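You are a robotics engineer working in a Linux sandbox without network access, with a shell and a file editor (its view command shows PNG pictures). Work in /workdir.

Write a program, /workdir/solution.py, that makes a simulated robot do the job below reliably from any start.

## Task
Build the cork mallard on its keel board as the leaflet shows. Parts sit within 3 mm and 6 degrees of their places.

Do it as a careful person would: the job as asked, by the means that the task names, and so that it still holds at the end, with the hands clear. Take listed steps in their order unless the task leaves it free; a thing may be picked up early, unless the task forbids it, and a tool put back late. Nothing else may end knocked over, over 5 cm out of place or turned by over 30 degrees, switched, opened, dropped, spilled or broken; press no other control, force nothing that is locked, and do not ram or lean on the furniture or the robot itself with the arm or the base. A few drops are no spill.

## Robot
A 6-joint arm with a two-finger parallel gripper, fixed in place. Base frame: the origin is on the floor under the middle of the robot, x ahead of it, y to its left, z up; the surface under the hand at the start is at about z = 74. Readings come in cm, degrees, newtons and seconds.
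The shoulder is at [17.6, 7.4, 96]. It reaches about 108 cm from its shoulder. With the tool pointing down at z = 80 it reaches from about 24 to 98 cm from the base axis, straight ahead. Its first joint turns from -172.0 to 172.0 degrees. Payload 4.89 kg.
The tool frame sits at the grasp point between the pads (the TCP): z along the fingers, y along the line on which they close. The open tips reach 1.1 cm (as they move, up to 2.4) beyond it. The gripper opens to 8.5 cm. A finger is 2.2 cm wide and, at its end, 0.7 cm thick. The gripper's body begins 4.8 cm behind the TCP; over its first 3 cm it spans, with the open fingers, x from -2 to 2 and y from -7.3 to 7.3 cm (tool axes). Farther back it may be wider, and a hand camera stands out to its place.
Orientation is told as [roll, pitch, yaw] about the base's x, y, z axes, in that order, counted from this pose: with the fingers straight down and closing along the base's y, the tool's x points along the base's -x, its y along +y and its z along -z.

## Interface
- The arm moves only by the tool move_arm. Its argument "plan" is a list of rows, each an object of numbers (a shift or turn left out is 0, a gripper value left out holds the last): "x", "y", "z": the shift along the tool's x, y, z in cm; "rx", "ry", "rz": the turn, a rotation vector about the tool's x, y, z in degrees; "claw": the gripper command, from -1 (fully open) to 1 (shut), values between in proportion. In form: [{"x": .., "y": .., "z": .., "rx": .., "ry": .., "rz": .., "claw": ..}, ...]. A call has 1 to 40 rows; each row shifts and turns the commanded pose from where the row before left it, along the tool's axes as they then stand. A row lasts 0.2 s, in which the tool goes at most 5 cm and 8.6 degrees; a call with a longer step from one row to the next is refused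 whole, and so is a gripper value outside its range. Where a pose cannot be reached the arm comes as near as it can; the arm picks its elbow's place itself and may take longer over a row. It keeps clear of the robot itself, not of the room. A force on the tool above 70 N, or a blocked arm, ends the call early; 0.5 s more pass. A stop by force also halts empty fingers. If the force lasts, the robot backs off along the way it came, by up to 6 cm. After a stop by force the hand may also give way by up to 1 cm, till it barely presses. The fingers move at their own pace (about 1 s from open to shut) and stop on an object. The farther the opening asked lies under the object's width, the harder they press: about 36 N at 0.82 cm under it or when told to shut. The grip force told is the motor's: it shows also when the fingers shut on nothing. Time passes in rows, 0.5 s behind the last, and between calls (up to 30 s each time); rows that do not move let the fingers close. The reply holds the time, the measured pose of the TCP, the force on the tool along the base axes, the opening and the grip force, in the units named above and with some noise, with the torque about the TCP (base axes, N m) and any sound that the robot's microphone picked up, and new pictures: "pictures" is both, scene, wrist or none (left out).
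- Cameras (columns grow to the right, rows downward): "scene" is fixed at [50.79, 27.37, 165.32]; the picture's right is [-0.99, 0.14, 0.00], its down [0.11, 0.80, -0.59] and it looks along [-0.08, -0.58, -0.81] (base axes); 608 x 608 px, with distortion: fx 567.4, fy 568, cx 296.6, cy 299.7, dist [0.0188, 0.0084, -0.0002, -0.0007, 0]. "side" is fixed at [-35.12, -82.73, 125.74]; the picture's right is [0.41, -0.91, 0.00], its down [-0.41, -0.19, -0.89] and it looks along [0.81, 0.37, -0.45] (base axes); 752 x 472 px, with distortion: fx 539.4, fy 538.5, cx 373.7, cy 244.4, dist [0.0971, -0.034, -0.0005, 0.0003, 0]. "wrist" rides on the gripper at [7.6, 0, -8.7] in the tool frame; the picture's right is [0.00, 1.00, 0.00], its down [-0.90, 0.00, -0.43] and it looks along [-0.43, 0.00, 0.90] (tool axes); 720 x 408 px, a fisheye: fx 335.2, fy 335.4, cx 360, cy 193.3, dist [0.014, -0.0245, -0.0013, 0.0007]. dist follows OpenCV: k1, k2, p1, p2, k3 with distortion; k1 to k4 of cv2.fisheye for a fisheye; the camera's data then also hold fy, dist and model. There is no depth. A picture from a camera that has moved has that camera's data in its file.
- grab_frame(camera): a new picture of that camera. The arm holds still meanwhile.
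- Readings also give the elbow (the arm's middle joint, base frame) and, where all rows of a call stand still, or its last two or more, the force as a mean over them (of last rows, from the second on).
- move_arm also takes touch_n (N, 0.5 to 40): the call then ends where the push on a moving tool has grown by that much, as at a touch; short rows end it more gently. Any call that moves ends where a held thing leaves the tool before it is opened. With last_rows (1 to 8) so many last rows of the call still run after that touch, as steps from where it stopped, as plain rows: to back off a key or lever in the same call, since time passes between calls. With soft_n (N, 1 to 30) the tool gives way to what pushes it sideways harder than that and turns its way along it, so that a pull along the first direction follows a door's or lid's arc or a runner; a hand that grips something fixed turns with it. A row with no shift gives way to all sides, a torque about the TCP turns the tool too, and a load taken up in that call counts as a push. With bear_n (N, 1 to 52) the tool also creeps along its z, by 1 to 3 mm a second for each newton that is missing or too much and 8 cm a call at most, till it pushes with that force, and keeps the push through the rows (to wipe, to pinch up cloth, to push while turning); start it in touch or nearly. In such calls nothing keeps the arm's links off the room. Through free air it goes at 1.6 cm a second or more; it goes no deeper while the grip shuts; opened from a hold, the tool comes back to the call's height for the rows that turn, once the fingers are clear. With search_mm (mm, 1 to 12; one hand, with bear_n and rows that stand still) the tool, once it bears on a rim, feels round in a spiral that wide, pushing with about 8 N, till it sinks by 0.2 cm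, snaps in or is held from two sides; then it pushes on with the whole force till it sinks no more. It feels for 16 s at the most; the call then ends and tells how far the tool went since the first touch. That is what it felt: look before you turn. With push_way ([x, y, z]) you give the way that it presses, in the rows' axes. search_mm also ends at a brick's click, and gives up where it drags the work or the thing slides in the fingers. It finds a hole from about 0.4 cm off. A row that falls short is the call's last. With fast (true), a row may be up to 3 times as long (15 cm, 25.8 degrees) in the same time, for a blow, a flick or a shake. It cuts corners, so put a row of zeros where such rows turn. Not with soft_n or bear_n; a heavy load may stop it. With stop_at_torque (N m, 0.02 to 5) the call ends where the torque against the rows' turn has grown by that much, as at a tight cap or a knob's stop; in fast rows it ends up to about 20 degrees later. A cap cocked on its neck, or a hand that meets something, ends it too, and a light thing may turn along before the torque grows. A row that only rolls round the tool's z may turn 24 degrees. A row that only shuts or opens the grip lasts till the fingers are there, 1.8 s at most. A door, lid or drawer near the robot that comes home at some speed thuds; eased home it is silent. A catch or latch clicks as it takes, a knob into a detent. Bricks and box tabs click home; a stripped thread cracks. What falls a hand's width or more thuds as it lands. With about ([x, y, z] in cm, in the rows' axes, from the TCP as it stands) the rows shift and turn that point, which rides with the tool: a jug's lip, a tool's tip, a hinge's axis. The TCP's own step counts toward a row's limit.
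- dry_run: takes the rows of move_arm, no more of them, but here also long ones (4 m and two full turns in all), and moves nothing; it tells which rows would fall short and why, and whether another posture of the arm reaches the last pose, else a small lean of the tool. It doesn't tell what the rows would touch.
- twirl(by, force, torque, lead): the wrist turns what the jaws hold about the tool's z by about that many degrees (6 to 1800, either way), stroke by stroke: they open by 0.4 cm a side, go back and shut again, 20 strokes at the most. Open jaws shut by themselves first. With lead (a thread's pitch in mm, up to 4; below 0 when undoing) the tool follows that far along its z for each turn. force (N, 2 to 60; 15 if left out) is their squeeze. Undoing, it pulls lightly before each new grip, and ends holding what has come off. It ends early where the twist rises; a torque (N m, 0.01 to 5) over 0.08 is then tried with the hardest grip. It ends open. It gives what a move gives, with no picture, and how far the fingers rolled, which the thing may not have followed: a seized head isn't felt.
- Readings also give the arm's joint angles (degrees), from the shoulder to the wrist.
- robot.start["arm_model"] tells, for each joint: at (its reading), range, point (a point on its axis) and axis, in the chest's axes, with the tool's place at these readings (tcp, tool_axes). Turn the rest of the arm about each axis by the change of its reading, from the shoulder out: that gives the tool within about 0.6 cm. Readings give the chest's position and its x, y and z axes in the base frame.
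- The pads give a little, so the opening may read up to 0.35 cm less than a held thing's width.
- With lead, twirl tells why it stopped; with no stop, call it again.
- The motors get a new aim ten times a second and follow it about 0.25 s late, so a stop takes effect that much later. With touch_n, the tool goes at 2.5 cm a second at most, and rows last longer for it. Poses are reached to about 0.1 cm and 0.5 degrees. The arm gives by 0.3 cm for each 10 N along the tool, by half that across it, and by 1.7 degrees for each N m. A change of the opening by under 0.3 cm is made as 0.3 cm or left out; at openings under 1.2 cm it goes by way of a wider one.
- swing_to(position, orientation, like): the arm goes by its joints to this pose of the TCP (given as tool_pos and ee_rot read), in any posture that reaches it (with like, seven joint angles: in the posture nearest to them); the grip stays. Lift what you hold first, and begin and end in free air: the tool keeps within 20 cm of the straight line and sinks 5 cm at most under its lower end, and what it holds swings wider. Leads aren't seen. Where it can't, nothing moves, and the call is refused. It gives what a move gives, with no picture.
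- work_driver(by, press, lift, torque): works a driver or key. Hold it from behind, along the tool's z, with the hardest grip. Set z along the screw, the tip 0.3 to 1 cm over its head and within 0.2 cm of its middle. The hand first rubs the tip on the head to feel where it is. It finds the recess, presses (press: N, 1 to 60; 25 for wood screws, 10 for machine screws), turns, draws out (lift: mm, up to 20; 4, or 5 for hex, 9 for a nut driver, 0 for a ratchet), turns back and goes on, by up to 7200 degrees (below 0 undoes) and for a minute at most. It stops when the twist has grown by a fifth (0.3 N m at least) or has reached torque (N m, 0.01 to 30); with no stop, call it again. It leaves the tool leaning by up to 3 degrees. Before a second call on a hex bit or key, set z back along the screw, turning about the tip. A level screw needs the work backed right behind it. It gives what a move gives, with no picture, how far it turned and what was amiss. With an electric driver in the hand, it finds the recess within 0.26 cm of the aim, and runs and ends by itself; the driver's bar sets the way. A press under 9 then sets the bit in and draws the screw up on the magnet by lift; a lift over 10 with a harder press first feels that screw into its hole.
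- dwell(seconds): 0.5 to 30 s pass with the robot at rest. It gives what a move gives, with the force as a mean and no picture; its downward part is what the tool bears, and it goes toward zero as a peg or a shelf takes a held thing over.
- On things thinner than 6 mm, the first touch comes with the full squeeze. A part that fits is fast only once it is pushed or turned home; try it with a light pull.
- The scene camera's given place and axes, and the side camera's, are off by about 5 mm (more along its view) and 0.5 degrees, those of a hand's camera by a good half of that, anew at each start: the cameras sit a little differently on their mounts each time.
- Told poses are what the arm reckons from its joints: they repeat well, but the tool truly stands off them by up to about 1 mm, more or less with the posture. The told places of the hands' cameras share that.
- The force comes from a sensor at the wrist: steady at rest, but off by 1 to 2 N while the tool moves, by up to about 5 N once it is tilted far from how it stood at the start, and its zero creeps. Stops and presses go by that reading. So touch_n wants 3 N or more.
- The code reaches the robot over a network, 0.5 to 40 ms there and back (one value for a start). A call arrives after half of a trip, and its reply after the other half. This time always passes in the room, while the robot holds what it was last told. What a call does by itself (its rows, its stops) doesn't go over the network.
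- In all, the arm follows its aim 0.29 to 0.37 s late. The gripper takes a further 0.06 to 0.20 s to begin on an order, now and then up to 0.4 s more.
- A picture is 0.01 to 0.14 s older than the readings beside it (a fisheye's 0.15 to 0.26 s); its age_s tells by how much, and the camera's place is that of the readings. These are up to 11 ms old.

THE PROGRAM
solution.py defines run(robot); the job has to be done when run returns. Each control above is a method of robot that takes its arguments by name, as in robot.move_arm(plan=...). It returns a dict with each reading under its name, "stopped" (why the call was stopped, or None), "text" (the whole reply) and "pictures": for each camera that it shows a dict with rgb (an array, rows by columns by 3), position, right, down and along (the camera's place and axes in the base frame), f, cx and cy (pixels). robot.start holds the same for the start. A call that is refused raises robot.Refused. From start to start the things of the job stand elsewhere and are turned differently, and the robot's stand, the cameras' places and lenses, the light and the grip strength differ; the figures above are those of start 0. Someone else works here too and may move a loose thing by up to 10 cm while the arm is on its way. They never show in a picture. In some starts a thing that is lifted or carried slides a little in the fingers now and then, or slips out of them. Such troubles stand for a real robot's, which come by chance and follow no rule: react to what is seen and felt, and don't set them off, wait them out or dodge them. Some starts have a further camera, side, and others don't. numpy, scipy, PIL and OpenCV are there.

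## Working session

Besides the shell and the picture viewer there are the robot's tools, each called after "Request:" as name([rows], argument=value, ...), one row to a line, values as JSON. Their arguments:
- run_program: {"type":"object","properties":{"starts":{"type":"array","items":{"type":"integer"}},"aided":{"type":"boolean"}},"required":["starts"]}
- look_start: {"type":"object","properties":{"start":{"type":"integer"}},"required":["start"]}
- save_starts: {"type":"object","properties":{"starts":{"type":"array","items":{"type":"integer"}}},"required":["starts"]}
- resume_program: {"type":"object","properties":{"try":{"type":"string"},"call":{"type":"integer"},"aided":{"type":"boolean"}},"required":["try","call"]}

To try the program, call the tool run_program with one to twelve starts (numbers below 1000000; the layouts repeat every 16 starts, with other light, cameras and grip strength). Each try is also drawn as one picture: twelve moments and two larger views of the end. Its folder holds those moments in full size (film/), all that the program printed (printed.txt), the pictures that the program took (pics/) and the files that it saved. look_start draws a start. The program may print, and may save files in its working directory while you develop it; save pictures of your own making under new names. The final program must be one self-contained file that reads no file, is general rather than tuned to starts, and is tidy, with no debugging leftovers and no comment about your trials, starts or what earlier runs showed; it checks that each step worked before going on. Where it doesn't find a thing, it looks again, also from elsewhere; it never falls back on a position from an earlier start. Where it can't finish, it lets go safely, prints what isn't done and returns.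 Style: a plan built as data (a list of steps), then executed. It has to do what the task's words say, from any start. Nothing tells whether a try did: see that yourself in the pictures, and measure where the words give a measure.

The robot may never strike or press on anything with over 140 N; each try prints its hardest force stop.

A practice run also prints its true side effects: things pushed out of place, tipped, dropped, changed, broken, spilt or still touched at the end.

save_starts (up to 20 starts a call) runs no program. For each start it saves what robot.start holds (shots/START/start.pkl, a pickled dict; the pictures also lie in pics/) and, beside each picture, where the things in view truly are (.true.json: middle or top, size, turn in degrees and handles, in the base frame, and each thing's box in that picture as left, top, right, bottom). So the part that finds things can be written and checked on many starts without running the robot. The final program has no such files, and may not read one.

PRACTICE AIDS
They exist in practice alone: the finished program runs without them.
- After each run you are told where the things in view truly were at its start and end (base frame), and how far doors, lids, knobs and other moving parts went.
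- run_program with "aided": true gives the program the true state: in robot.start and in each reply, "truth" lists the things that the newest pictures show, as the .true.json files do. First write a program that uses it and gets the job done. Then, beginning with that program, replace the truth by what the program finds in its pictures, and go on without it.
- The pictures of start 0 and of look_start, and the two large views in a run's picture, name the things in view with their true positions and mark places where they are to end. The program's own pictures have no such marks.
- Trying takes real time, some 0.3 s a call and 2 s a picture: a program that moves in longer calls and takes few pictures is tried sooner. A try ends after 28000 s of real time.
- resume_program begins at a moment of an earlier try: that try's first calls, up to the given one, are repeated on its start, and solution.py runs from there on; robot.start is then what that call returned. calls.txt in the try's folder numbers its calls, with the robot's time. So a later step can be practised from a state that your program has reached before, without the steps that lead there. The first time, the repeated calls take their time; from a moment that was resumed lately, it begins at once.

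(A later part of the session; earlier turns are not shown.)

```bash
cd /workdir; cat src/e_arm.py src/i_work.py src/g_plan.py; cat dev.py; cat t26.py; cat t14.py | head -60
```

```text
# ---------------------------------------------------------------- the arm

def tool_pose(reading):
    result = pose(reading["tool_pos"])
    result[:3, :3] = Rotation.from_euler("xyz", reading["ee_rot"], degrees=True).as_matrix() @ DOWN[:3, :3]
    return result


def row_for(change, claw):
    numbers = np.round([*change[:3, 3], *turn_of(change), claw], 5).tolist()
    return dict(zip(("x", "y", "z", "rx", "ry", "rz", "claw"), numbers))


class Arm:
    """Knows the arm's build, keeps track of its commanded pose ('aim') and turns poses into rows."""

    def __init__(self, robot):
        self.robot = robot
        model = robot.start["arm_model"]
        chest = np.asarray(robot.start["chest position"], float)
        points, axes = np.asarray(model["point"]) + chest, np.asarray(model["axis"])
        self.base = points[0]
        self.upper_arm, self.forearm = (norm(np.cross(points[b] - points[a], axes[1])) for a, b in ((1, 3), (3, 4)))
        self.offset = (points[6] - points[0]) @ axes[1]
        self.link = abs((points[6] - points[5]) @ axes[5])
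        self.hand = (model["tcp"] + chest - points[5]) @ axes[6]
        self.roll_limit = model["range"][6][1] - 4
        self.claw = 1 - 2 * min(robot.start["gripper_width"] / FULL_OPENING, 1)
        self.read(robot.start)
        self.aim = self.tool

    def read(self, reading):
        self.reading = reading
        self.tool = tool_pose(reading)
        self.opening = reading["gripper_width"]

    def posture(self, tool):
        """For a tool pose: the wrist from the base, the first joint's angle, the elbow's axis, the wrist's link."""
        wrist = tool[:3, 3] - self.hand * tool[:3, 2] - self.base
        swing = np.arctan2(wrist[1], wrist[0]) - np.arcsin(min(self.offset / np.hypot(*wrist[:2]), 1))
        axis = np.array([-np.sin(swing), np.cos(swing), 0])
        return wrist, np.degrees(swing), axis, unit(np.cross(axis, tool[:3, 2]))

    def spare(self, tool):
        """How much reach is left."""
        wrist, _, axis, link = self.posture(tool)
        return self.upper_arm + self.forearm - norm(np.cross(wrist + self.link * link, axis))

    def roll(self, tool):
        """The last joint's angle."""
        link = self.posture(tool)[3]
        return np.degrees(np.arctan2(-link @ tool[:3, 1], link @ tool[:3, 0]))

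    def reaches(self, tool):
        return self.spare(tool) > 0.6 and abs(self.roll(tool)) < self.roll_limit

    def inward(self, tool, distance):
        return shifted(tool, distance * unit((self.base - tool[:3, 3]) * (1, 1, 0)))

    def within_reach(self, tool):
        """The pose, drawn toward the base as far as needed."""
        for _ in range(40):
            if self.spare(tool) > 0.6:
                break
            tool = self.inward(tool, 1)
        return tool

    def balls(self, tool):
        """The middles and radii of balls that hold the wrist and the forearm."""
        wrist, _, axis, link = self.posture(tool)
        bend = wrist + self.link * link
        end = bend - (bend @ axis) * axis
        cosine = min((end @ end + self.forearm ** 2 - self.upper_arm ** 2) / (2 * norm(end) * self.forearm), 1)
        to_elbow = np.cross(unit(end), axis) * np.sqrt(1 - cosine ** 2) - unit(end) * cosine
        middles = [wrist, bend, (bend + end) / 2] + [end + length * to_elbow for length in (0, 8, 16, 24, 32)]
        return self.base + middles, np.array([7.3] * 4 + [6.2] * 4)

    def heading(self, tool):
        """The tool's heading, counted so that the last joint stays in its range between any two, and its lean."""
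        lean = turn_between(-EZ, tool[:3, 2])
        rough = self.posture(tool)[1] - self.roll(tool)
        return rough + wrap(yaw_of(pose(turn=-lean) @ tool @ DOWN) - rough), lean

    def turning(self, tool):
        """How far the hand has to turn to get to that pose."""
        return abs(self.heading(tool)[0] - self.heading(self.aim)[0])

    def between(self, first, last, stride):
        """Poses on the straight way from the first (left out) to the last, a row apart."""
        start, end = (np.hstack([tool[:3, 3], *self.heading(tool)]) for tool in (first, last))
        change = end - start
        count = int(np.ceil(max(norm(change[:3]) / stride, (abs(change[3]) + norm(change[4:])) / 8.2, 1e-3)))
        rows = np.linspace(start, end, count + 1)[1:]
        return list(pose(rows[:, :3], rows[:, 4:]) @ spins(rows[:, 3]) @ DOWN)

    def follow(self, poses, **options):
        """Go through the poses, a row each; False if the arm was stopped on the way."""
        for first in range(0, len(poses), 40):
            path = [self.aim] + poses[first:first + 40]
            rows = [row_for(inverse(before) @ after, self.claw) for before, after in itertools.pairwise(path)]
            self.read(self.robot.move_arm(plan=rows, **options))
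            self.aim = path[-1]
            if self.reading["stopped"]:
                self.aim = self.tool
                if "row's line" in self.reading["stopped"]:
                    way = unit(path[-1][:3, 3] - path[0][:3, 3])
                    nearest = min(path, key=lambda tool: norm(tool[:3, 3] - self.tool[:3, 3]))
                    self.aim = shifted(nearest, way * ((self.tool[:3, 3] - nearest[:3, 3]) @ way))
                return False
        return True

    def move(self, *targets, stride=4.5, **options):
        """Go straight to each target in turn, halting at each; False if the arm was stopped on the way."""
        poses = []
        for first, last in itertools.pairwise((self.aim, *targets)):
            poses += self.between(first, last, stride) + [last]
        return self.follow(poses, **options)

    def trim(self):
        """In free air, take the commanded pose to lie within the arm's usual error of the measured one."""
        shift, turn = self.tool[:3, 3] - self.aim[:3, 3], turn_of(self.tool @ inverse(self.aim))
        aim = pose(turn=turn - np.clip(turn, -0.45, 0.45)) @ self.aim
        aim[:3, 3] = self.aim[:3, 3] + shift - np.clip(shift, -0.12, 0.12)
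        self.aim = aim

    def rest(self, **options):
        self.follow([self.aim] * 2, **options)

    def set_opening(self, opening):
        claw = float(np.clip(1 - 2 * opening / FULL_OPENING, -1, 1))
        if claw != self.claw:
            self.claw = claw
            self.rest()

    def view(self):
        """A new picture of the hand camera."""
        self.rest(pictures="wrist")
        return View(self.reading["pictures"]["wrist"], self.tool, self.opening)


# ---------------------------------------------------------------- moving about and looking

class Trouble(Exception):
    """A try at something went wrong."""


class Worker:
    """Moves the hand clear of things, looks about, and keeps the bench's list up to date."""

    SURVEY_HEIGHT = 32.0
    # Places to look from (ahead, to the left, heading), counted from the keel board as seen from the base.
    SURVEYS = [[(-10, 25, -12), (-10, 0, 0), (-10, -25, 12)], [(4, -30, 70), (2, 0, 150), (4, 30, -70), (-24, 0, 0)]]
    WIDE_REACHES = (24, 16, 10, 6, 4, 3, 2, 2)

    def __init__(self, robot, plan):
        self.robot = robot
        self.arm = Arm(robot)
        self.bench = Bench(plan)
        self.mount = np.zeros(6)
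        self.load = None
        self.duck_in_doubt = False

    def room(self):
        return Room(self.arm, self.bench, [self.load.part] if self.load else [])

    def move(self, *targets, **options):
        """As Arm.move, and watching that the load stays in the fingers."""
        arrived = self.arm.move(*targets, **options)
        self.watch_load()
        return arrived

    def watch_load(self):
        stop = self.arm.reading["stopped"] or ""
        if self.load and (self.arm.opening < self.load.width / 2 or "left the tool" in stop):
            self.load.part.place, self.load.part.quality = self.arm.tool @ self.load.hold, 0.0
            self.duck_in_doubt |= self.bench.gap_to_duck(self.load.part) < 4
            self.load = None
            raise Trouble("it slipped from the fingers")

    def travel(self, target):
        stride = 3.0 if self.load else 4.5
        stops = self.room().route(self.arm.aim, target, self.arm.opening, self.load, stride)
        if not self.move(*stops, stride=stride):
            raise Trouble("the arm was stopped on its way")
        self.arm.trim()

    def withdraw(self, distance=LOOK_BACK):
        """Draw the hand back along its fingers."""
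        self.move(self.arm.within_reach(backed_off(self.arm.aim, distance)), stride=2.0)

    def look_from(self, tool):
        self.travel(tool)
        self.arm.set_opening(FULL_OPENING)
        return self.arm.view()

    def look_round(self, point, distance, count=3):
        """Views of a point from up to 'count' sides."""
        arm, room, views = self.arm, self.room(), []
        sideways = unit(np.cross(point - arm.base, EZ))
        spots = [(pose(point, lean * sideways) @ hand_at(0, 0, distance + farther, heading), lean / 15 + farther / 4)
                 for farther in (0, 5, 10, 15) for lean in (0, 15, 30, 45) for heading in range(0, 360, 30)]
        spots = [(tool, cost + 5 * self.bench.hidden([point], apply(tool, HAND_CAMERA)))
                 for tool, cost in spots if arm.reaches(tool)]
        for _ in range(count):
            for tool, _ in sorted(spots, key=lambda spot: spot[1] + arm.turning(spot[0]) / 360):
                if (all(norm(apply(tool, HAND_CAMERA) - view.told[:3, 3]) > 10 for view in views)
                        and room.gap(tool, FULL_OPENING) > 1.2 and room.height(tool, FULL_OPENING) > 3):
                    views.append(self.look_from(tool))
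                    break
        if not views:
            raise Trouble("there is no room to look at it")
        return views

    def survey(self, centre, spots):
        """Views of the whole table from above everything on it."""
        outward = np.degrees(np.arctan2(centre[1], centre[0]))
        frame = flat(*centre[:2], self.bench.top + self.SURVEY_HEIGHT, outward)
        tools = [self.arm.within_reach(frame @ hand_at(x, y, 0, heading)) for x, y, heading in spots]
        if norm(tools[0][:3, 3] - self.arm.aim[:3, 3]) > norm(tools[-1][:3, 3] - self.arm.aim[:3, 3]):
            tools.reverse()
        return [self.look_from(tool) for tool in tools if self.arm.reaches(tool)]

    def finder(self, views):
        return Finder(views, self.mount, self.bench.standing)

    def take_stock(self, views, but=None):
        """Note the parts that stand upright on the table in these views; a doubtful find ousts no listed part."""
        bench, finder = self.bench, self.finder(views)
        cells = distances_from(bench.cells) < 8
        least = {kind: 0.55 if bench.next_part(kind) else 0.35 for kind in bench.wanted if kind is not but}
        bench.take_in([thing for kind in least
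                       for thing in best_first(finder.search(kind, bench.top, cells), least[kind])])

    def get_bearings(self):
        """Find the table, the leaflet, the keel board and the parts."""
        bench = self.bench
        scene = View(self.robot.grab_frame(camera="scene")["pictures"]["scene"])
        finder = Finder([scene], self.mount)
        cells = finder.table_cells(bench.top)
        keel = self.seek_keel(finder, cells)
        centre = keel[:3, 3] if keel is not None else MAP[cells].mean(0) if cells.any() else self.arm.aim[:3, 3]
        self.move(shifted(self.arm.aim, EZ * max(bench.top + self.SURVEY_HEIGHT - self.arm.aim[2, 3], 0)))
        views = []
        for spots in self.SURVEYS:
            views += self.survey(centre, spots)
            finder = Finder(views, self.mount)
            bench.cells = finder.table_cells(bench.top)
            self.place_leaflet([scene, *views], bench.cells)
            keel = self.seek_keel(finder, bench.cells)
            if keel is not None:
                self.stand_keel(keel)
                views += self.measure_keel(keel)
                self.place_leaflet([scene, *views], bench.cells)
                self.take_stock(views)
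                return
        raise Trouble("the keel board wasn't found")

    def place_leaflet(self, views, cells):
        """Find the leaflet, whose stand the arm has to keep clear of; its lower edge stands well within the table."""
        bench, finder, inset = self.bench, Finder(views, self.mount), distances_from(~cells)
        rough = finder.search(LEAFLET, bench.top + LEAFLET.shape.low[2], distances_from(cells) < 6, most=4)
        finds = [finder.refine(LEAFLET, thing.place, (2, 2, 0, 0, 0, 3), reaches=self.WIDE_REACHES)
                 for thing in rough + bench.leaflet]
        finds = best_first([thing for thing in rough + finds if inset[map_index(thing.place[:3, 3])] > 2.5], 0.2)
        if finds:
            bench.leaflet = [Thing(STAND, finds[0].place)]

    def seek_keel(self, finder, cells):
        finds = finder.search(KEEL, self.bench.top + KEEL_HEIGHT + KEEL.shape.low[2], cells)
        return finds[0].place if finds and finds[0].quality > 0.3 else None

    def stand_keel(self, place):
        self.bench.built = [Thing(CRADLE, place), Thing(KEEL, place)]

    def measure_keel(self, keel):
        """Measure the keel board by sight and by touch, and with it how the hand camera is mounted."""
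        arm = self.arm
        choices = [keel @ hand_at(x, 0, z, heading) @ spins((0, 20, -20))
                   for x, z, heading in ((3, 12, 0), (0, 13, 90), (-3, 12, 180), (0, 13, 270))]
        tools = [tool for choice in choices for tool in itertools.islice(filter(arm.reaches, choice), 1)]
        views = [self.look_from(tool) for tool in sorted(tools, key=arm.roll)]
        fit = fit_shape(KEEL.shape, keel, views, self.mount, (1, 1, 1, 0, 0, 3),
                        reaches=self.WIDE_REACHES, mount_spread=0.5)
        if fit.score < 0.6:
            raise Trouble("the keel board wasn't where it was seen")
        keel = fit.place
        self.stand_keel(keel)
        touch = max(keel @ hand_at(np.mean(PEG_XS), 0, tip_reach(0), 0) @ spins((180, 0)), key=arm.reaches)
        self.travel(backed_off(touch, 10))
        arm.set_opening(0)
        self.move(backed_off(touch, 2.5), stride=2.0)
        touched = not self.move(backed_off(touch, -1.5), stride=0.2, touch_n=4)
        rise = arm.tool[2, 3] - tip_reach(arm.opening) - keel[2, 3]
        self.move(backed_off(touch, 3.5), backed_off(touch, 3.5) @ pose(-2 * EX))
        if not touched or abs(rise) > 1.2:
            raise Trouble("the keel board wasn't felt where it was seen")
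        views.append(arm.view())
        fit = fit_shape(KEEL.shape, shifted(keel, rise * EZ), views, fit.mount, (1, 1, 0, 0, 0, 3),
                        reaches=self.WIDE_REACHES[1:], mount_spread=1.0)
        self.mount, self.bench.top = fit.mount, fit.place[2, 3] - KEEL_HEIGHT
        self.stand_keel(fit.place)
        return views

    def check_duck(self):
        """Measure the duck anew by its uppermost large part, and see that the small ones on it are still there."""
        bench, self.duck_in_doubt = self.bench, False
        anchor = [thing for thing in bench.built if thing.kind.large][-1]
        views = self.look_round((anchor.middle + bench.built[-1].middle) / 2, 13)
        finder = Finder(views, self.mount, bench.built[bench.built.index(anchor) + 1:])
        finds = [finder.refine(anchor.kind, anchor.place, (1, 1, 0, 0, 0, 3), reaches=self.WIDE_REACHES[1:])]
        if finds[0].quality < 0.35:
            finds = finder.search(anchor.kind, anchor.heights.min(), cells_near(anchor.middle, 15))
        if not finds or finds[0].quality < 0.35:
            raise Trouble("the duck isn't as it was left")
        if mismatch(anchor.kind, anchor.place, finds[0].place) > 0.2:
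            change = finds[0].place @ inverse(anchor.place)
            for thing in bench.built:
                thing.place = change @ thing.place
        while (last := bench.built[-1]) is not anchor:
            if Finder(views, self.mount).refine(last.kind, last.place, (0.15, 0.15, 0, 0, 0, 2)).quality > 0.2:
                break
            bench.lose_last()


# ---------------------------------------------------------------- the plan

class Hole(NamedTuple):
    """A hole (or tenon) of a part, and the distance from the seat at which it meets its pin (or socket)."""
    at: tuple
    mouth: float


class Step(NamedTuple):
    """Fit a part: its seat on an earlier part, the way it goes there, and its holes in the order that they engage."""
    kind: Kind
    onto: Kind
    seat: tuple
    way: np.ndarray
    holes: list


def onto_pins(kind, x, z, *pins):
    return Step(kind, KEEL, (x, 0, z), -EZ, [Hole((pin_x - x, 0, 0), top - z) for pin_x, top in pins])


POST, DOWEL, NOTCH = (POST_X, POST_TOP), (DOWEL_X, DOWEL_TOP), (DOWEL_X - 2.5, 5.23)
PLAN = [
    onto_pins(WEIGHT, PEG_XS[0], 0, (PEG_XS[0], PEG_TOP)),
    onto_pins(WEIGHT, PEG_XS[1], 0, (PEG_XS[1], PEG_TOP)),
    onto_pins(TAN_RING, 0, 0, POST, DOWEL),
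    onto_pins(DARK_RING, 0, 1.75, POST, DOWEL),
    onto_pins(NOTCHED_RING, 0, 3.48, POST, DOWEL),
    onto_pins(TAIL, DOWEL_X, 4.18, DOWEL, NOTCH),
    onto_pins(BACK, 0, 5.17, POST, DOWEL),
    onto_pins(COLLAR, POST_X, 6.05, POST),
    onto_pins(HEAD, POST_X, 6.96, POST),
    Step(BILL, HEAD, (3.42, 0, 2.57), -EX, [Hole((-1.5, 0, 0.876), 1.5)]),
]


# ======== development logging
import time as _time, pickle as _pickle
np.set_printoptions(suppress=True, linewidth=220, precision=2)
_T0 = _time.process_time()
import builtins as _builtins
def print(*a):
    with open('log.txt', 'a') as f: _builtins.print(*a, file=f)
    if str(a[0]).startswith(('Not fitted', 'The mallard')): _builtins.print(*a)
def _P(T): return f'{np.round(T[:3,3],2)} {np.round(turn_of(T),1)}'
def _overlay(name, view, mount, things, screens=()):
    im = np.ascontiguousarray(np.clip(view.rgb, 0, 255).astype(np.uint8)[:, :, ::-1])
    S = 1.5
    im = cv2.resize(im, None, fx=S, fy=S, interpolation=cv2.INTER_CUBIC)
    for t in things:
        m = match_edges(view, mount, t.kind.shape, t.place, 3, screens)
        if m is None: continue
        for q, o, w in zip(m.pixels - m.offset[:, None] * m.outward, m.offset, m.weight):
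            col = (0, 0, 255) if w < .1 else (0, 255, 0) if abs(o) < .7 else (255, 0, 255)
            cv2.circle(im, tuple(np.round(((q + .5) * S - .5) * 16).astype(int)), 16, col, -1, cv2.LINE_AA, 4)
    _overlay.n += 1
    cv2.putText(im, f'{_overlay.n} {name}', (150, 30), 0, .9, (0, 255, 255), 2)
    cv2.imwrite(f'o{_overlay.n:03d}.jpg', im, [cv2.IMWRITE_JPEG_QUALITY, 85])
    return _overlay.n
_overlay.n = 0
_state = {}
_follow = Arm.follow
def follow(self, poses, **options):
    ok = _follow(self, poses, **options)
    o = self.reading
    want = poses[-1]
    if 'pictures' not in options or not ok:
        _state['calls'] = _state.get('calls', 0)
        print(f"      m{len(poses):3d} t{o['clock']:.0f} {o['tool_pos']} {o['ee_rot']} d{self.tool[:3,3]-want[:3,3]} {np.round(turn_of(self.tool@inverse(want)),1)} F{np.asarray(o.get('mean force', o['contact_force']), float)} w{o['gripper_width']}",
              options or '', (o['stopped'] or '')[:60], [l for l in o['text'].split('\n') if l.startswith('heard')] or '')
    if abs(self.roll(self.tool) - o['joint angles'][6]) > 3: print('      !! roll', self.roll(self.tool), o['joint angles'])
    return ok
Arm.follow = follow
_view = Arm.view
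def view(self):
    v = _view(self); _state['view'] = v
    v.raw = {k: self.reading[k] for k in ('tool_pos', 'ee_rot', 'gripper_width', 'pictures')}
    v.truth = self.reading.get('truth')
    return v
Arm.view = view
_search = Finder.search
def _desc(r): return [f'q{a.quality:.2f} {a.middle} yaw{yaw_of(a.place):.0f} tilt{a.tilt:.0f}' for a in r]
def search(self, kind, *a, **k):
    t = _time.process_time(); _state['quiet'] = True
    r = _search(self, kind, *a, **k); _state['quiet'] = False
    n = ''
    if r and len(self.views) == 1 and self.views[0].tool is not None:
        n = [_overlay(kind.name + ' search', v, self.mount, r[:1]) for v in self.views]
    print(f'    {"search" if len(self.views) == 1 else "  stock"} {kind.name} views={len(self.views)} {_time.process_time()-t:.1f}s', _desc(r), n)
    return r
Finder.search = search
_hunt = Hunt.search
def hunt(self, cells, guess=None):
    t = _time.process_time()
    r = _hunt(self, cells, guess)
    n = [_overlay(self.kind.name + ' hunt', v, self.mount, r[:1], self.known) for v in self.views]
    _state['free'] = _state.get('free', 0) + 1
    b = self.bench
    _pickle.dump(dict(kind=self.kind.name, views=[v.raw for v in self.views], truth=[v.truth for v in self.views], mount=self.mount, top=b.top, cells=np.packbits(cells), table=np.packbits(b.cells),
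                      guess=guess and guess.place, standing=[(t.kind.name, t.place) for t in b.standing], loose=[(t.kind.name, t.place, t.quality) for t in b.loose]), open(f"free{_state['free']:02d}.pkl", 'wb'))
    u = []
    for a in r:
        if all(mismatch(self.kind, a.place, o.place) > 1 for o in u): u.append(a)
    print(f"    HUNT{_state['free']} {self.kind.name} {_time.process_time()-t:.1f}s low{r[0].heights.min()-b.top:.1f}", _desc(u[:2]), f'o{n[0]}')
    return r
Hunt.search = hunt
_refine = Finder.refine
def refine(self, kind, place, spread, **options):
    r = _refine(self, kind, place, spread, **options)
    if not _state.get('quiet'):
        n = _overlay(kind.name + ' refine', self.views[0], self.mount, [r], higher_than(r, self.screens))
        step = _state.get('step'); b = _state['builder']
        ref = b.nearest_seat(r, step) if step and step.kind is kind else place
        print(f'    refine {kind.name} q{r.quality:.2f} colour{self.colour_fit(kind, r.place[None])[0]:.2f} mid{(r.middle-apply(ref,kind.shape.middle))@ref[:3,:3]} {_P(inverse(ref) @ r.place)} o{n}')
    return r
Finder.refine = refine
_fit_shape = fit_shape
def fit_shape(*a, **k):
    f = _fit_shape(*a, **k); _state.setdefault('scores', []).append(f.score)
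    if k.get('mount_spread'): print('    keel', _P(f.place), round(f.score, 2), f.mount)
    return f
def _held_log(name):
    inner = getattr(Builder, name)
    def outer(self, *a):
        before = self.load.hold; _state['scores'] = []
        try: inner(self, *a)
        finally:
            if self.load and _state['scores']:
                held = Thing(self.load.part.kind, self.held @ self.load.bias)
                n = _overlay(held.kind.name + ' held', _state['view'], self.mount, [held], higher_than(held, self.bench.built))
                seat = self.nearest_seat(held, _state['step']); sc = _state['scores']
                piv = pose((0, 0, tip_reach(self.load.width) - self.load.depth))
                print(f"    {name[:5]} s{sc[0]:.2f}/{max(sc):.2f} change {_P(inverse(piv) @ self.load.hold @ inverse(before) @ piv)}",
                      'seat ' + _P(inverse(seat) @ self.held) if norm(held.middle - seat[:3, 3]) < 14 and name[0] == 'm' else 'bias ' + _P(self.load.bias), f'o{n}')
    setattr(Builder, name, outer)
_held_log('measure_load'); _held_log('gauge_load')
_fit = Builder.try_next_step
def _ahead(self, step):
    _state['step'] = step
    return _plan_ahead(self, step)
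_plan_ahead = Builder.plan_ahead; Builder.plan_ahead = _ahead
def fit(self):
    step = _state['step'] = self.bench.steps_left[0]
    print(f'== {step.kind.name} cpu {_time.process_time()-_T0:.0f}', 'doubt' * bool(self.duck_in_doubt))
    return _fit(self)
Builder.try_next_step = fit
_check = Worker.check_duck
def check_duck(self):
    n, K = len(self.bench.built), self.bench.built[1].place
    _check(self)
    print(f'CHECKED lost {n - len(self.bench.built)} moved {_P(inverse(K) @ self.bench.built[1].place)}')
Worker.check_duck = check_duck
def _traced(cls, name):
    inner = getattr(cls, name)
    def outer(self, *a, **k):
        t = _time.process_time(); r = inner(self, *a, **k)
        t = _time.process_time() - t
        if name.endswith('grasp') and not _state.get('landing') or name == 'landing':
            print(f'    {name} {t:.1f}s', r and f'cost{r.cost:.2f} lean{angle_between(r.tool[:3,2],-EZ):.0f} {r.tool[:3,3]}', r and name != 'landing' and 'grip ' + _P(inverse(r.load.hold) @ DOWN) or '')
        return r
    setattr(cls, name, outer)
for _n in ('fitting_grasp', 'fetching_grasp'): _traced(Chooser, _n)
_landing = Chooser.landing
def landing(self, load):
    _state['landing'] = True
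    try: return _landing(self, load)
    finally: _state['landing'] = False
Chooser.landing = landing; _traced(Chooser, 'landing')
_init = Builder.__init__
def init(self, *a):
    _init(self, *a); _state['builder'] = self
Builder.__init__ = init
_run = run
def run(robot):
    _run(robot)
    b = _state['builder']
    if len(b.bench.built) > 1:
        K = b.bench.built[1].place
        print('KEEL', *np.round([*K[:3, 3], yaw_of(K)], 2), 'clock', b.arm.reading['clock'], 'cpu', round(_time.process_time() - _T0))
from load import *
for k in KINDS.values(): print(k.name,sorted({round(g.width,2) for g in [*k.grips,*k.spare_grips]}))
print([(w,round(tip_reach(w),2)) for w in (0,1,2,3,4,5,5.43,6,7,8.5)])
part=Thing(BILL,BILL.rests[3]); print(part.tilt,BILL.shape.centroid)
for extra in [(0.7,0,0.85),(0.7,0,0.5),(0.7,0,0.3),(1.0,0,0.3),(0.4,0,0.4)]:
    G=grasps_of(part,grips([extra],2.05,0.5),0.0,range(-180,180,9))
    R=[]
    for g in G:
        L=landings_of(g.load)
        if L: R.append((g.cost+L[0].cost,g,L[0]))
    print(extra,len(G),'max lean',max(angle_between(g.tool[:3,2],-EZ) for g in G))
    for c,g,l in sorted(R,key=lambda r:r[0])[:2]:
        print(f'   cost{c:.1f} lean{angle_between(g.tool[:3,2],-EZ):.0f} low{lowest_of_hand(g.tool,2.05):.2f} -> rest{l.rest} lean{angle_between(l.tool[:3,2],-EZ):.0f} heldtilt{Thing(BILL,l.tool@g.load.hold).tilt:.0f}',
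              'clear',gap_to_boxes(hand_boxes(3.05),apply(g.load.hold,BILL.shape.skin)))
from load import *
import json
from PIL import Image
def pic(run,n,opening):
    d=json.load(open(f'runs/{run}/pics/{n:03d}_wrist.json')); d['rgb']=np.array(Image.open(f'runs/{run}/pics/{n:03d}_wrist.png').convert('RGB'))
    cam=pose(d['position']); cam[:3,:3]=Rotation.from_matrix(np.column_stack([d['right'],d['down'],d['along']])).as_matrix()
    m=pose(HAND_CAMERA); m[:3,:3]=Rotation.from_matrix(np.column_stack([(0,1,0),(-.9,0,-.43),(-.43,0,.9)])).as_matrix()
    return View(d,cam@inverse(m),opening)
if __name__=='__main__':
  for run in ('018_start44','018_start47'):
    for f in sorted(glob.glob(f'runs/{run}/pics/*_wrist.json'))[28:46]:
        n=int(f.split('/')[-1][:3]); print(run,n,pic(run,n,2).tool[:3,3])
```

```bash
cd /workdir; cat src/a_vision.py
```

```text
"""Builds the cork mallard on its keel board, part by part as the leaflet shows.

The parts are known by their shapes and colours. Each is found in the hand camera's pictures, gripped, measured
in the fingers, eased onto its pins and checked where it sits. Lengths are in cm, angles in degrees.
"""
import copy
import itertools
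from collections import Counter
from dataclasses import dataclass
from functools import cache, cached_property
from typing import NamedTuple

import cv2
import numpy as np
from scipy.spatial import ConvexHull, KDTree
from scipy.spatial.transform import Rotation

# ---------------------------------------------------------------- poses (4 x 4 matrices)

EX, EY, EZ = np.eye(3)
inverse = np.linalg.inv


def pose(at=(0, 0, 0), turn=(0, 0, 0)):
    """A pose from a position and a rotation vector; many poses from arrays of them."""
    at, turn = np.broadcast_arrays(at, turn)
    result = np.zeros(at.shape[:-1] + (4, 4))
    rotation = Rotation.from_rotvec(np.array(turn, float).reshape(-1, 3), degrees=True)
    result[..., :3, :3] = rotation.as_matrix().reshape(at.shape + (3,))
    result[..., :3, 3] = at
    result[..., 3, 3] = 1
    return result


def flat(x, y, z, yaw=0.0):
    return pose((x, y, z), (0, 0, yaw))


def turn_about(point, turn):
    return pose(point, turn) @ pose(-np.asarray(point))


def spins(angles, axis=EZ):
    return pose(turn=np.outer(angles, axis))


def apply(frame, points):
    return np.asarray(points, float) @ frame[:3, :3].T + frame[:3, 3]


def apply_each(frames, points):
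    return points @ np.swapaxes(frames[..., :3, :3], -1, -2) + frames[..., None, :3, 3]


def shifted(frame, by):
    result = frame.copy()
    result[:3, 3] += by
    return result


def turn_of(frame):
    return Rotation.from_matrix(frame[:3, :3]).as_rotvec(degrees=True)


def yaw_of(frame):
    return np.degrees(np.arctan2(frame[1, 0], frame[0, 0]))


def wrap(angle):
    return (angle + 180) % 360 - 180


def unit(vectors):
    vectors = np.asarray(vectors, float)
    return vectors / np.maximum(np.linalg.norm(vectors, axis=-1, keepdims=True), 1e-12)


def norm(vector):
    return float(np.linalg.norm(vector))


def angle_between(first, last):
    return np.degrees(np.arccos(np.clip(np.sum(unit(first) * unit(last), -1), -1, 1)))


def turn_between(first, last):
    """The rotation vector of the shortest turn from one direction to the other."""
    return unit(np.cross(first, last) + 1e-9 * EX) * angle_between(first, last)


# ---------------------------------------------------------------- shapes

# How the colour changes across an edge: this mix of red, green and blue falls going outward.
LIGHT = (0.6, 0.4, 0.0)
SHADE = (-0.5, -0.5, 0.0)
WARM = (0.9, 0.0, -0.9)
ANY = (0.0, 0.0, 0.0)


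class Solid:
    """A convex body; its outline, and its sharp upper edges if 'crease' is set, show in pictures."""

    def __init__(self, points, outline=None, crease=None, keep=None):
        self.points = np.asarray(points, float)
        hull = ConvexHull(self.points)
        self.triangles = self.points[hull.simplices]
        self.planes = np.unique(hull.equations.round(5), axis=0)
        face, corner = np.nonzero(hull.neighbors > np.arange(len(hull.neighbors))[:, None])
        ends = np.stack([hull.simplices[face, (corner + k) % 3] for k in (1, 2)], 1)
        normals = np.stack([hull.equations[face, :3], hull.equations[hull.neighbors[face, corner], :3]], 1)
        normals = np.where(normals[:, :1, 2:] >= normals[:, 1:, 2:], normals, normals[:, ::-1])
        used = np.sum(normals[:, 0] * normals[:, 1], 1) < 0.99999
        if keep:
            used &= keep(self.points[ends].mean(1))
        self.ends, self.normals = ends[used], normals[used]
        self.outline, self.crease = outline, crease

    @cached_property
    def skin(self):
        """Points spread over the surface."""
        first, second, third = np.swapaxes(self.triangles, 0, 1)
        areas = np.linalg.norm(np.cross(second - first, third - first), axis=1) / 2
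        chance = np.random.default_rng(0)
        count = int(min(6 * areas.sum(), 3000))
        chosen = self.triangles[chance.choice(len(areas), count, p=areas / areas.sum())]
        return np.concatenate([self.points, np.sum(chosen * chance.dirichlet((1, 1, 1), count)[..., None], 1)])

    def heights(self, points):
        """How far each point is above each face."""
        return points @ self.planes[:, :3].T + self.planes[:, 3]

    def holds(self, points, margin=0.0):
        return self.heights(points).max(1) < margin

    def crossing(self, eye, points):
        """At what shares of the way from the eye to each point the line of sight enters and leaves this body."""
        height = self.heights(eye) + 0.01
        rate = (points - eye) @ self.planes[:, :3].T
        share = -height / np.where(np.abs(rate) < 1e-9, 1e-9, rate)
        return np.where(rate < 0, share, 0).max(1), np.minimum(np.where(rate >= 0, share, 1).min(1), 1)

    def covers(self, eye, points):
        """Which of the points lie behind this body, seen from the eye."""
        return np.less(*self.crossing(eye, points))


class Rim:
    """The mouth of a hole (or a marking) on a flat face, listed anticlockwise about the face's normal."""

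    def __init__(self, points, outline=LIGHT, crease=LIGHT, face=EZ, closed=True):
        self.points = np.asarray(points, float)
        index = np.arange(len(self.points) - (not closed))
        self.ends = np.stack([index, (index + 1) % len(self.points)], 1)
        walls = unit(np.cross(face, self.points[self.ends[:, 1]] - self.points[self.ends[:, 0]]))
        self.normals = np.stack([np.broadcast_to(face, walls.shape), walls], 1)
        self.outline, self.crease = outline, crease


class Shape:
    """Solids and rims; 'hollow' is a solid that is cut out of the others."""

    def __init__(self, *pieces, hollow=None):
        self.pieces, self.hollow = pieces, hollow
        self.solids = [piece for piece in pieces if isinstance(piece, Solid)]
        points = np.concatenate([solid.points for solid in self.solids])
        self.low, self.high = points.min(0), points.max(0)
        self.middle = (self.low + self.high) / 2
        self.radius = norm(self.high - self.middle)
        ways = np.random.default_rng(0).normal(size=(3, 150)) / (self.high - self.low)[:, None]
        self.corners = points[np.unique((points @ ways).argmax(0))]

    @cached_property
    def skin(self):
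        points = np.concatenate([solid.skin for solid in self.solids])
        return points[~self.hollow.holds(points)] if self.hollow else points

    @cached_property
    def centroid(self):
        return self.skin.mean(0)

    @cached_property
    def facets(self):
        """A hundred or so points spread evenly over the surface, and the normals there."""
        found = []
        for solid in self.solids:
            points = solid.skin[len(solid.points):]
            for other in {*self.solids, self.hollow} - {solid, None}:
                points = points[~other.holds(points, 0.02)]
            found.append(np.hstack([points, solid.planes[solid.heights(points).argmax(1), :3]]))
        left, chosen = np.concatenate(found), [0]
        gaps, scale = np.full(len(left), np.inf), np.repeat((1, self.radius / 20), 3)
        while len(chosen) < 120:
            gaps = np.minimum(gaps, np.linalg.norm((left - left[chosen[-1]]) * scale, axis=1))
            chosen.append(gaps.argmax())
        return left[chosen, :3], left[chosen, 3:]

    def covers(self, eye, points):
        """Which of the points lie behind this shape, seen from the eye."""
        enter, leave = np.moveaxis([solid.crossing(eye, points) for solid in self.solids], 1, 0)
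        if self.hollow:
            first, last = self.hollow.crossing(eye, points)
            return ((enter < leave) & ((enter < first) | (leave > last))).any(0)
        return (enter < leave).any(0)

    def edges(self, eye, spacing):
        """Points on the edges that show from the eye: place, direction, way out and tone, three numbers each."""
        found = [np.zeros((0, 12))]
        for piece in self.pieces:
            first, last = piece.points[piece.ends[:, 0]], piece.points[piece.ends[:, 1]]
            sight = unit(eye - (first + last) / 2)
            facing = np.sum(piece.normals * sight[:, None], 2)
            shows = facing > 0
            outline = shows[:, 0] & ~shows[:, 1] if isinstance(piece, Rim) else shows[:, 0] != shows[:, 1]
            sharp = np.sum(piece.normals[:, 0] * piece.normals[:, 1], 1) < 0.6
            crease = shows.all(1) & sharp & (facing[:, 1] > 0.03)
            for chosen, tone in ((outline, piece.outline), (crease, piece.crease)):
                index = np.nonzero(chosen)[0]
                if tone is None or not len(index):
                    continue
                run = last[index] - first[index]
                length = np.linalg.norm(np.cross(run, sight[index]), axis=1) / spacing
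                total = np.cumsum(length)
                marks = np.arange(0.5, total[-1])
                which = np.searchsorted(total, marks)
                share = 1 - (total[which] - marks) / length[which]
                index, run = index[which], run[which]
                place = first[index] + share[:, None] * run
                upper, lower = piece.normals[index, 0], piece.normals[index, 1]
                across = unit(np.cross(run, sight[index]))
                out = upper + lower if chosen is outline else lower - upper
                across *= np.sign(np.sum(across * out, 1))[:, None]
                seen = np.ones(len(place), bool)
                for solid in self.solids:
                    if solid is not piece and not (isinstance(piece, Rim) and solid is self.solids[0]):
                        seen &= ~solid.covers(eye, place + 0.06 * across)
                found.append(np.column_stack([place, unit(run), across, np.tile(tone, (len(place), 1))])[seen])
        return np.concatenate(found)


def at_height(outline, z):
    return np.column_stack([outline, np.full(len(outline), z)])


def stack(*layers):
    return np.concatenate([at_height(outline, z) for outline, z in layers])


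def circle(radius, x=0.0, count=32):
    angle = np.arange(count) * 2 * np.pi / count
    return np.column_stack([x + radius * np.cos(angle), radius * np.sin(angle)])


def oblong(half_x, half_y, x=0.0, corner=0.0):
    if not corner:
        return np.array([(half_x, -half_y), (half_x, half_y), (-half_x, half_y), (-half_x, -half_y)]) + (x, 0)
    half = np.array([(half_x - corner, -half_y), (half_x, corner - half_y),
                     (half_x, half_y - corner), (half_x - corner, half_y)])
    return np.concatenate([half, -half]) + (x, 0)


def egg(x, half_length, half_width, count=64):
    angle = (np.arange(count) + 0.5) * 2 * np.pi / count
    along, across = (np.sign(wave) * np.abs(wave) ** (1 / 1.2) for wave in (np.cos(angle), np.sin(angle)))
    return np.column_stack([x + half_length * along, half_width * across * (1 + 0.12 * along)])


def ball(middle, radius, count=5):
    lift = (np.arange(count) + 0.5) * np.pi / count
    return np.asarray(middle) + radius * stack(*[(circle(np.sin(a), count=2 * count), np.cos(a)) for a in lift])


def lattice(xs, ys, zs):
    return np.array(list(itertools.product(xs, ys, zs)), float)


def block(low, high):
    return lattice(*zip(low, high))


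# ---------------------------------------------------------------- the hand

FULL_OPENING = 8.5
HAND_CAMERA = (7.6, 0.0, -8.7)
DOWN = pose(turn=(0, 180, 0))


def hand_at(x, y, z, heading):
    """The tool pointing down; its camera looks along the heading."""
    return flat(x, y, z, heading) @ DOWN


def tip_reach(opening):
    """How far the fingertips stand beyond the TCP; they swing on 5.7 cm links."""
    return 5.7 * np.sqrt(1 - (opening / 11.4 - 0.104) ** 2) - 3.27


def backed_off(tool, distance):
    return tool @ pose((0, 0, -distance))


def hand_blocks(opening):
    """The fingers and the palm as boxes (low and high corners) in the tool frame."""
    tip, half = tip_reach(opening), opening / 2
    blocks = [((-2.0, -7.3, -8.0), (2.0, 7.3, -4.8))]
    for side in (-1, 1):
        for depth, inner, outer, top, bottom in ((1.1, half, half + 0.8, tip - 3.9, tip),
                                                 (0.8, half, half + 1.5, tip - 3.9, tip - 1.9),
                                                 (1.9, half + 0.2, half + 3.2, -4.8, tip - 3.7)):
            near, far = sorted((side * inner, side * outer))
            blocks.append(((-depth, near, top), (depth, far, bottom)))
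    return np.array(blocks)


# The gripper's body, its camera and its plug, with some room to spare.
HAND_REAR = np.array([((-4.8, -4.8, -22.0), (4.8, 4.8, -8.0)), ((0.0, -3.0, -13.0), (10.8, 3.0, -7.4)),
                      ((-6.8, -3.0, -14.0), (0.0, 3.0, -7.5))])


# ---------------------------------------------------------------- pictures

# Colours as logarithms: brightness, red over blue, green over both; counted from those of the blue table top.
TABLE_COLOUR = (4.67, -0.31, 0.05)
PALETTE = {"table": [(0, 0, 0), (-0.6, 0, 0)], "grey": [(0.05, 0.32, -0.05)], "white": [(0.75, 0.42, -0.02)],
           "pale": [(0.62, 0.74, 0.02)], "tan": [(0.22, 1.0, 0.065)], "brown": [(-0.42, 0.88, 0.005)],
           "wood": [(-0.4, 1.45, 0.2), (-1.1, 1.9, 0.38), (-0.85, 1.55, 0)], "black": [(-1.6, 0.3, 0)],
           "blue": [(-0.27, -0.52, -0.23)], "green": [(-0.72, -0.2, 0.7), (-1.4, -0.45, 0.9)],
           "yellow": [(0.2, 1.5, 0.36), (0.1, 1.9, 0.53), (-0.2, 2.45, 0.8)]}
# How far a colour, in other light, passes for another.
PASSES_FOR = {"tan": {"pale": 0.6, "wood": 0.5, "brown": 0.2}, "pale": {"white": 0.7, "tan": 0.5},
              "brown": {"wood": 0.6, "black": 0.4}, "white": {"pale": 0.4, "grey": 0.3}, "yellow": {"wood": 0.2}}
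UNSEEN = len(PALETTE)


def likeness(colour):
    """For each label of a picture, how well it goes with the colour."""
    return np.array([1.0 if label == colour else PASSES_FOR.get(colour, {}).get(label, 0.0)
                     for label in [*PALETTE, None]])


class View:
    """One picture with its lens and the told place of its camera."""

    def __init__(self, picture, tool=None, opening=None):
        self.rgb = cv2.GaussianBlur(np.asarray(picture["rgb"], np.float32), (0, 0), 0.6)
        self.focal = np.array([picture["f"], picture.get("fy", picture["f"])], float)
        self.centre = np.array([picture["cx"], picture["cy"]], float)
        self.dist = np.append(np.asarray(picture.get("dist", ()), float), np.zeros(5))[:5]
        self.fisheye = picture.get("model") == "fisheye"
        self.told = pose(picture["position"])
        axes = np.column_stack([picture["right"], picture["down"], picture["along"]])
        self.told[:3, :3] = Rotation.from_matrix(axes).as_matrix()
        self.tool = tool
        blocks = [] if tool is None else hand_blocks(opening)
        self.hand = [Solid(block(low - 0.12, high + 0.12)) for low, high in blocks]

    def camera(self, mount):
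        """The camera's pose; 'mount' corrects how the hand camera sits on the gripper."""
        return self.told if self.tool is None else self.told @ pose(mount[:3], mount[3:])

    def pixels(self, points):
        """Where points, given in the camera's frame, show."""
        k = self.dist
        if self.fisheye:
            radius = np.maximum(np.hypot(points[..., :1], points[..., 1:2]), 1e-9)
            angle = np.minimum(np.arctan2(radius, points[..., 2:]), 1.4)
            bent = angle * np.polyval([k[3], k[2], k[1], k[0], 1], angle ** 2)
            return points[..., :2] * (bent / radius) * self.focal + self.centre
        depth = np.maximum(points[..., 2], 1e-3)
        x, y = (np.clip(points[..., axis] / depth, -1.2, 1.2) for axis in (0, 1))
        square = x * x + y * y
        gain = np.polyval([k[4], k[1], k[0], 1], square)
        return np.stack([x * gain + 2 * k[2] * x * y + k[3] * (square + 2 * x * x),
                         y * gain + 2 * k[3] * x * y + k[2] * (square + 2 * y * y)], -1) * self.focal + self.centre

    def index(self, points):
        """The rows and columns at which points, given in the camera's frame, show."""
        pixels = self.pixels(points) + 0.5
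        return tuple(np.clip(pixels[..., 1 - axis].astype(int), 0, self.rgb.shape[axis] - 1) for axis in (0, 1))

    def region(self, points):
        """The pixels within the outline of these points, given in the camera's frame."""
        picture = np.zeros(self.rgb.shape[:2], np.uint8)
        return cv2.fillConvexPoly(picture, cv2.convexHull(self.pixels(points).round().astype(np.int32)), 1) > 0

    def inside(self, pixels):
        height, width = self.rgb.shape[:2]
        within = ((pixels > 2) & (pixels < (width - 3, height - 3))).all(-1)
        if self.fisheye:
            within &= np.linalg.norm(pixels - self.centre, axis=-1) < width / 2 - 10
        return within

    @cached_property
    def labels(self):
        """For each pixel the nearest colour of the palette."""
        logs = np.log(self.rgb + 8) @ np.array([(1 / 3, 1, -0.5), (1 / 3, 0, 1), (1 / 3, -1, -0.5)], np.float32)
        samples, table = logs[::4, ::4].reshape(-1, 3), np.array(TABLE_COLOUR)
        for share in (1.0, 0.6, 0.4):
            near = (np.abs(samples - table) < share * np.array([0.9, 0.3, 0.15])).all(1)
            if near.mean() > 0.01:
                table = np.median(samples[near], 0)
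        scale = np.array([0.35, 0.12, 0.1])
        numbers = np.array([number for number, shades in enumerate(PALETTE.values()) for _ in shades])
        shades = np.concatenate(list(PALETTE.values())) / scale
        labels = numbers[((logs - table) / scale @ shades.T - np.sum(shades ** 2, 1) / 2).argmax(-1)]
        rows, columns = np.indices(labels.shape)
        return np.where(self.inside(np.stack([columns, rows], -1)), labels, UNSEEN).astype(np.uint8)

    def colours(self, pixels):
        grid = pixels.astype(np.float32)
        return cv2.remap(self.rgb, grid[..., 0], grid[..., 1], cv2.INTER_LINEAR, borderMode=cv2.BORDER_REPLICATE)

    def find_edges(self, pixels, outward, tones, reach):
        """Along each outward direction, the distance (pixels) to the likeliest edge, and its contrast."""
        steps = np.arange(-np.ceil(2 * reach) - 3, np.ceil(2 * reach) + 4) / 2
        sideways = outward[:, ::-1] * (1, -1)
        line = pixels[:, None] + steps[None, :, None] * outward[:, None]
        profile = sum(self.colours(line + shift * sideways[:, None]) for shift in (-1.0, 0.0, 1.0)) / 3
        fall = profile[:, :-4] + profile[:, 1:-3] - profile[:, 3:-1] - profile[:, 4:]
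        contrast = np.where(tones.any(1)[:, None], np.sum(fall * tones[:, None], 2),
                            0.6 * np.linalg.norm(fall, axis=2)) / 2
        before, middle, after = contrast[:, :-2], contrast[:, 1:-1], contrast[:, 2:]
        steps = steps[3:-3]
        merit = np.sqrt(np.maximum(middle, 0)) * np.exp(-0.7 * (steps / reach) ** 2)
        merit *= (middle >= before) & (middle > after)
        rows, best = np.arange(len(pixels)), merit.argmax(1)
        before, middle, after = before[rows, best], middle[rows, best], after[rows, best]
        fine = 0.25 * (before - after) / np.minimum(before - 2 * middle + after, -1e-6)
        return steps[best] + np.clip(fine, -0.25, 0.25), np.where(merit[rows, best] > 0, middle, 0)


class Match(NamedTuple):
    """Points of a shape's edges, the pixels where the picture has these edges, and how plain they are there."""
    view: View
    points: np.ndarray
    pixels: np.ndarray
    outward: np.ndarray
    offset: np.ndarray
    weight: np.ndarray


def match_edges(view, mount, shape, place, reach, screens):
    """Pair the edges of the shape at 'place' with those in the picture; None if too little shows."""
    camera = view.camera(mount)
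    to_camera = inverse(camera) @ place
    eye = inverse(to_camera)[:3, 3]
    edges = shape.edges(eye, 3 * norm(eye - shape.middle) / view.focal[0])
    pixels = view.pixels(apply(to_camera, edges[:, :3]))
    seen = view.inside(pixels)
    bodies = [(solid, view.tool) for solid in view.hand] + [(thing.kind.shape, thing.place) for thing in screens]
    for body, where in bodies:
        back = inverse(where) @ place
        seen[seen] = ~body.covers(apply(back, eye), apply(back, edges[seen, :3]))
    if seen.sum() < 8:
        return None
    edges, pixels = edges[seen], pixels[seen]
    along, across = (view.pixels(apply(to_camera, edges[:, :3] + 0.01 * edges[:, k:k + 3])) - pixels for k in (3, 6))
    outward = unit(along[:, ::-1] * (1, -1))
    outward *= np.sign(np.sum(outward * across, 1))[:, None]
    offset, contrast = view.find_edges(pixels, outward, edges[:, 9:], reach)
    return Match(view, edges[:, :3], pixels + offset[:, None] * outward, outward, offset,
                 np.clip((contrast - 2) / 10, 0, 1))


def settle(misses, weight, values, spread, scale):
    """Robust Gauss-Newton steps; 'spread' is how far each value is expected to lie from zero."""
    free = np.nonzero(spread > 0)[0]
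    values = np.array(values, float)
    miss = misses(values)
    slopes = np.column_stack([(misses(values + 0.01 * np.eye(len(values))[k]) - miss) / 0.01 for k in free])
    prior = 1 / spread[free] ** 2
    for _ in range(3):
        trust = weight / (1 + (miss / scale) ** 2) ** 2 / max(1.0, scale) ** 2
        stiffness = slopes.T @ (trust[:, None] * slopes) + np.diag(prior)
        step = -np.linalg.solve(stiffness, slopes.T @ (trust * miss) + prior * values[free])
        values[free] += step
        miss = miss + slopes @ step
    return values


class Fit(NamedTuple):
    place: np.ndarray
    score: float
    mount: np.ndarray


def fit_shape(shape, place, views, mount, spread, pivot=None, screens=(), reaches=(8, 5, 3, 2, 2), mount_spread=0.0):
    """Move the shape from 'place' till its edges lie on those in the views.

    'spread' tells how freely it shifts and turns in the axes of 'pivot' (its own, if left out), and 'reaches'
    how many pixels away edges are sought in each round. The score is the share of its edges that were found.
    """
    pivot = place if pivot is None else pivot
    own = inverse(pivot) @ place
    spread = np.concatenate([spread, np.full(6, mount_spread)])
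    values = np.zeros(12)

    def state(trial):
        return pivot @ pose(trial[:3], trial[3:6]) @ own, mount + trial[6:]

    def match_all(reach):
        now, mounted = state(values)
        return [match for view in views if (match := match_edges(view, mounted, shape, now, reach, screens))]

    def misses(trial):
        now, mounted = state(trial)
        return np.concatenate([
            np.sum((match.view.pixels(apply(inverse(match.view.camera(mounted)) @ now, match.points)) - match.pixels)
                   * match.outward, 1) for match in matches])

    for reach in reaches:
        matches = match_all(reach)
        if matches:
            weight = np.concatenate([match.weight for match in matches])
            values = settle(misses, weight, values, spread, max(0.7, reach / 2.5))
    found = [np.minimum(2 * match.weight, 1) * np.exp(-0.5 * match.offset ** 2) for match in match_all(3)]
    now, mounted = state(values)
    return Fit(now, float(np.concatenate(found + [np.zeros(4)]).mean()), mounted)
```

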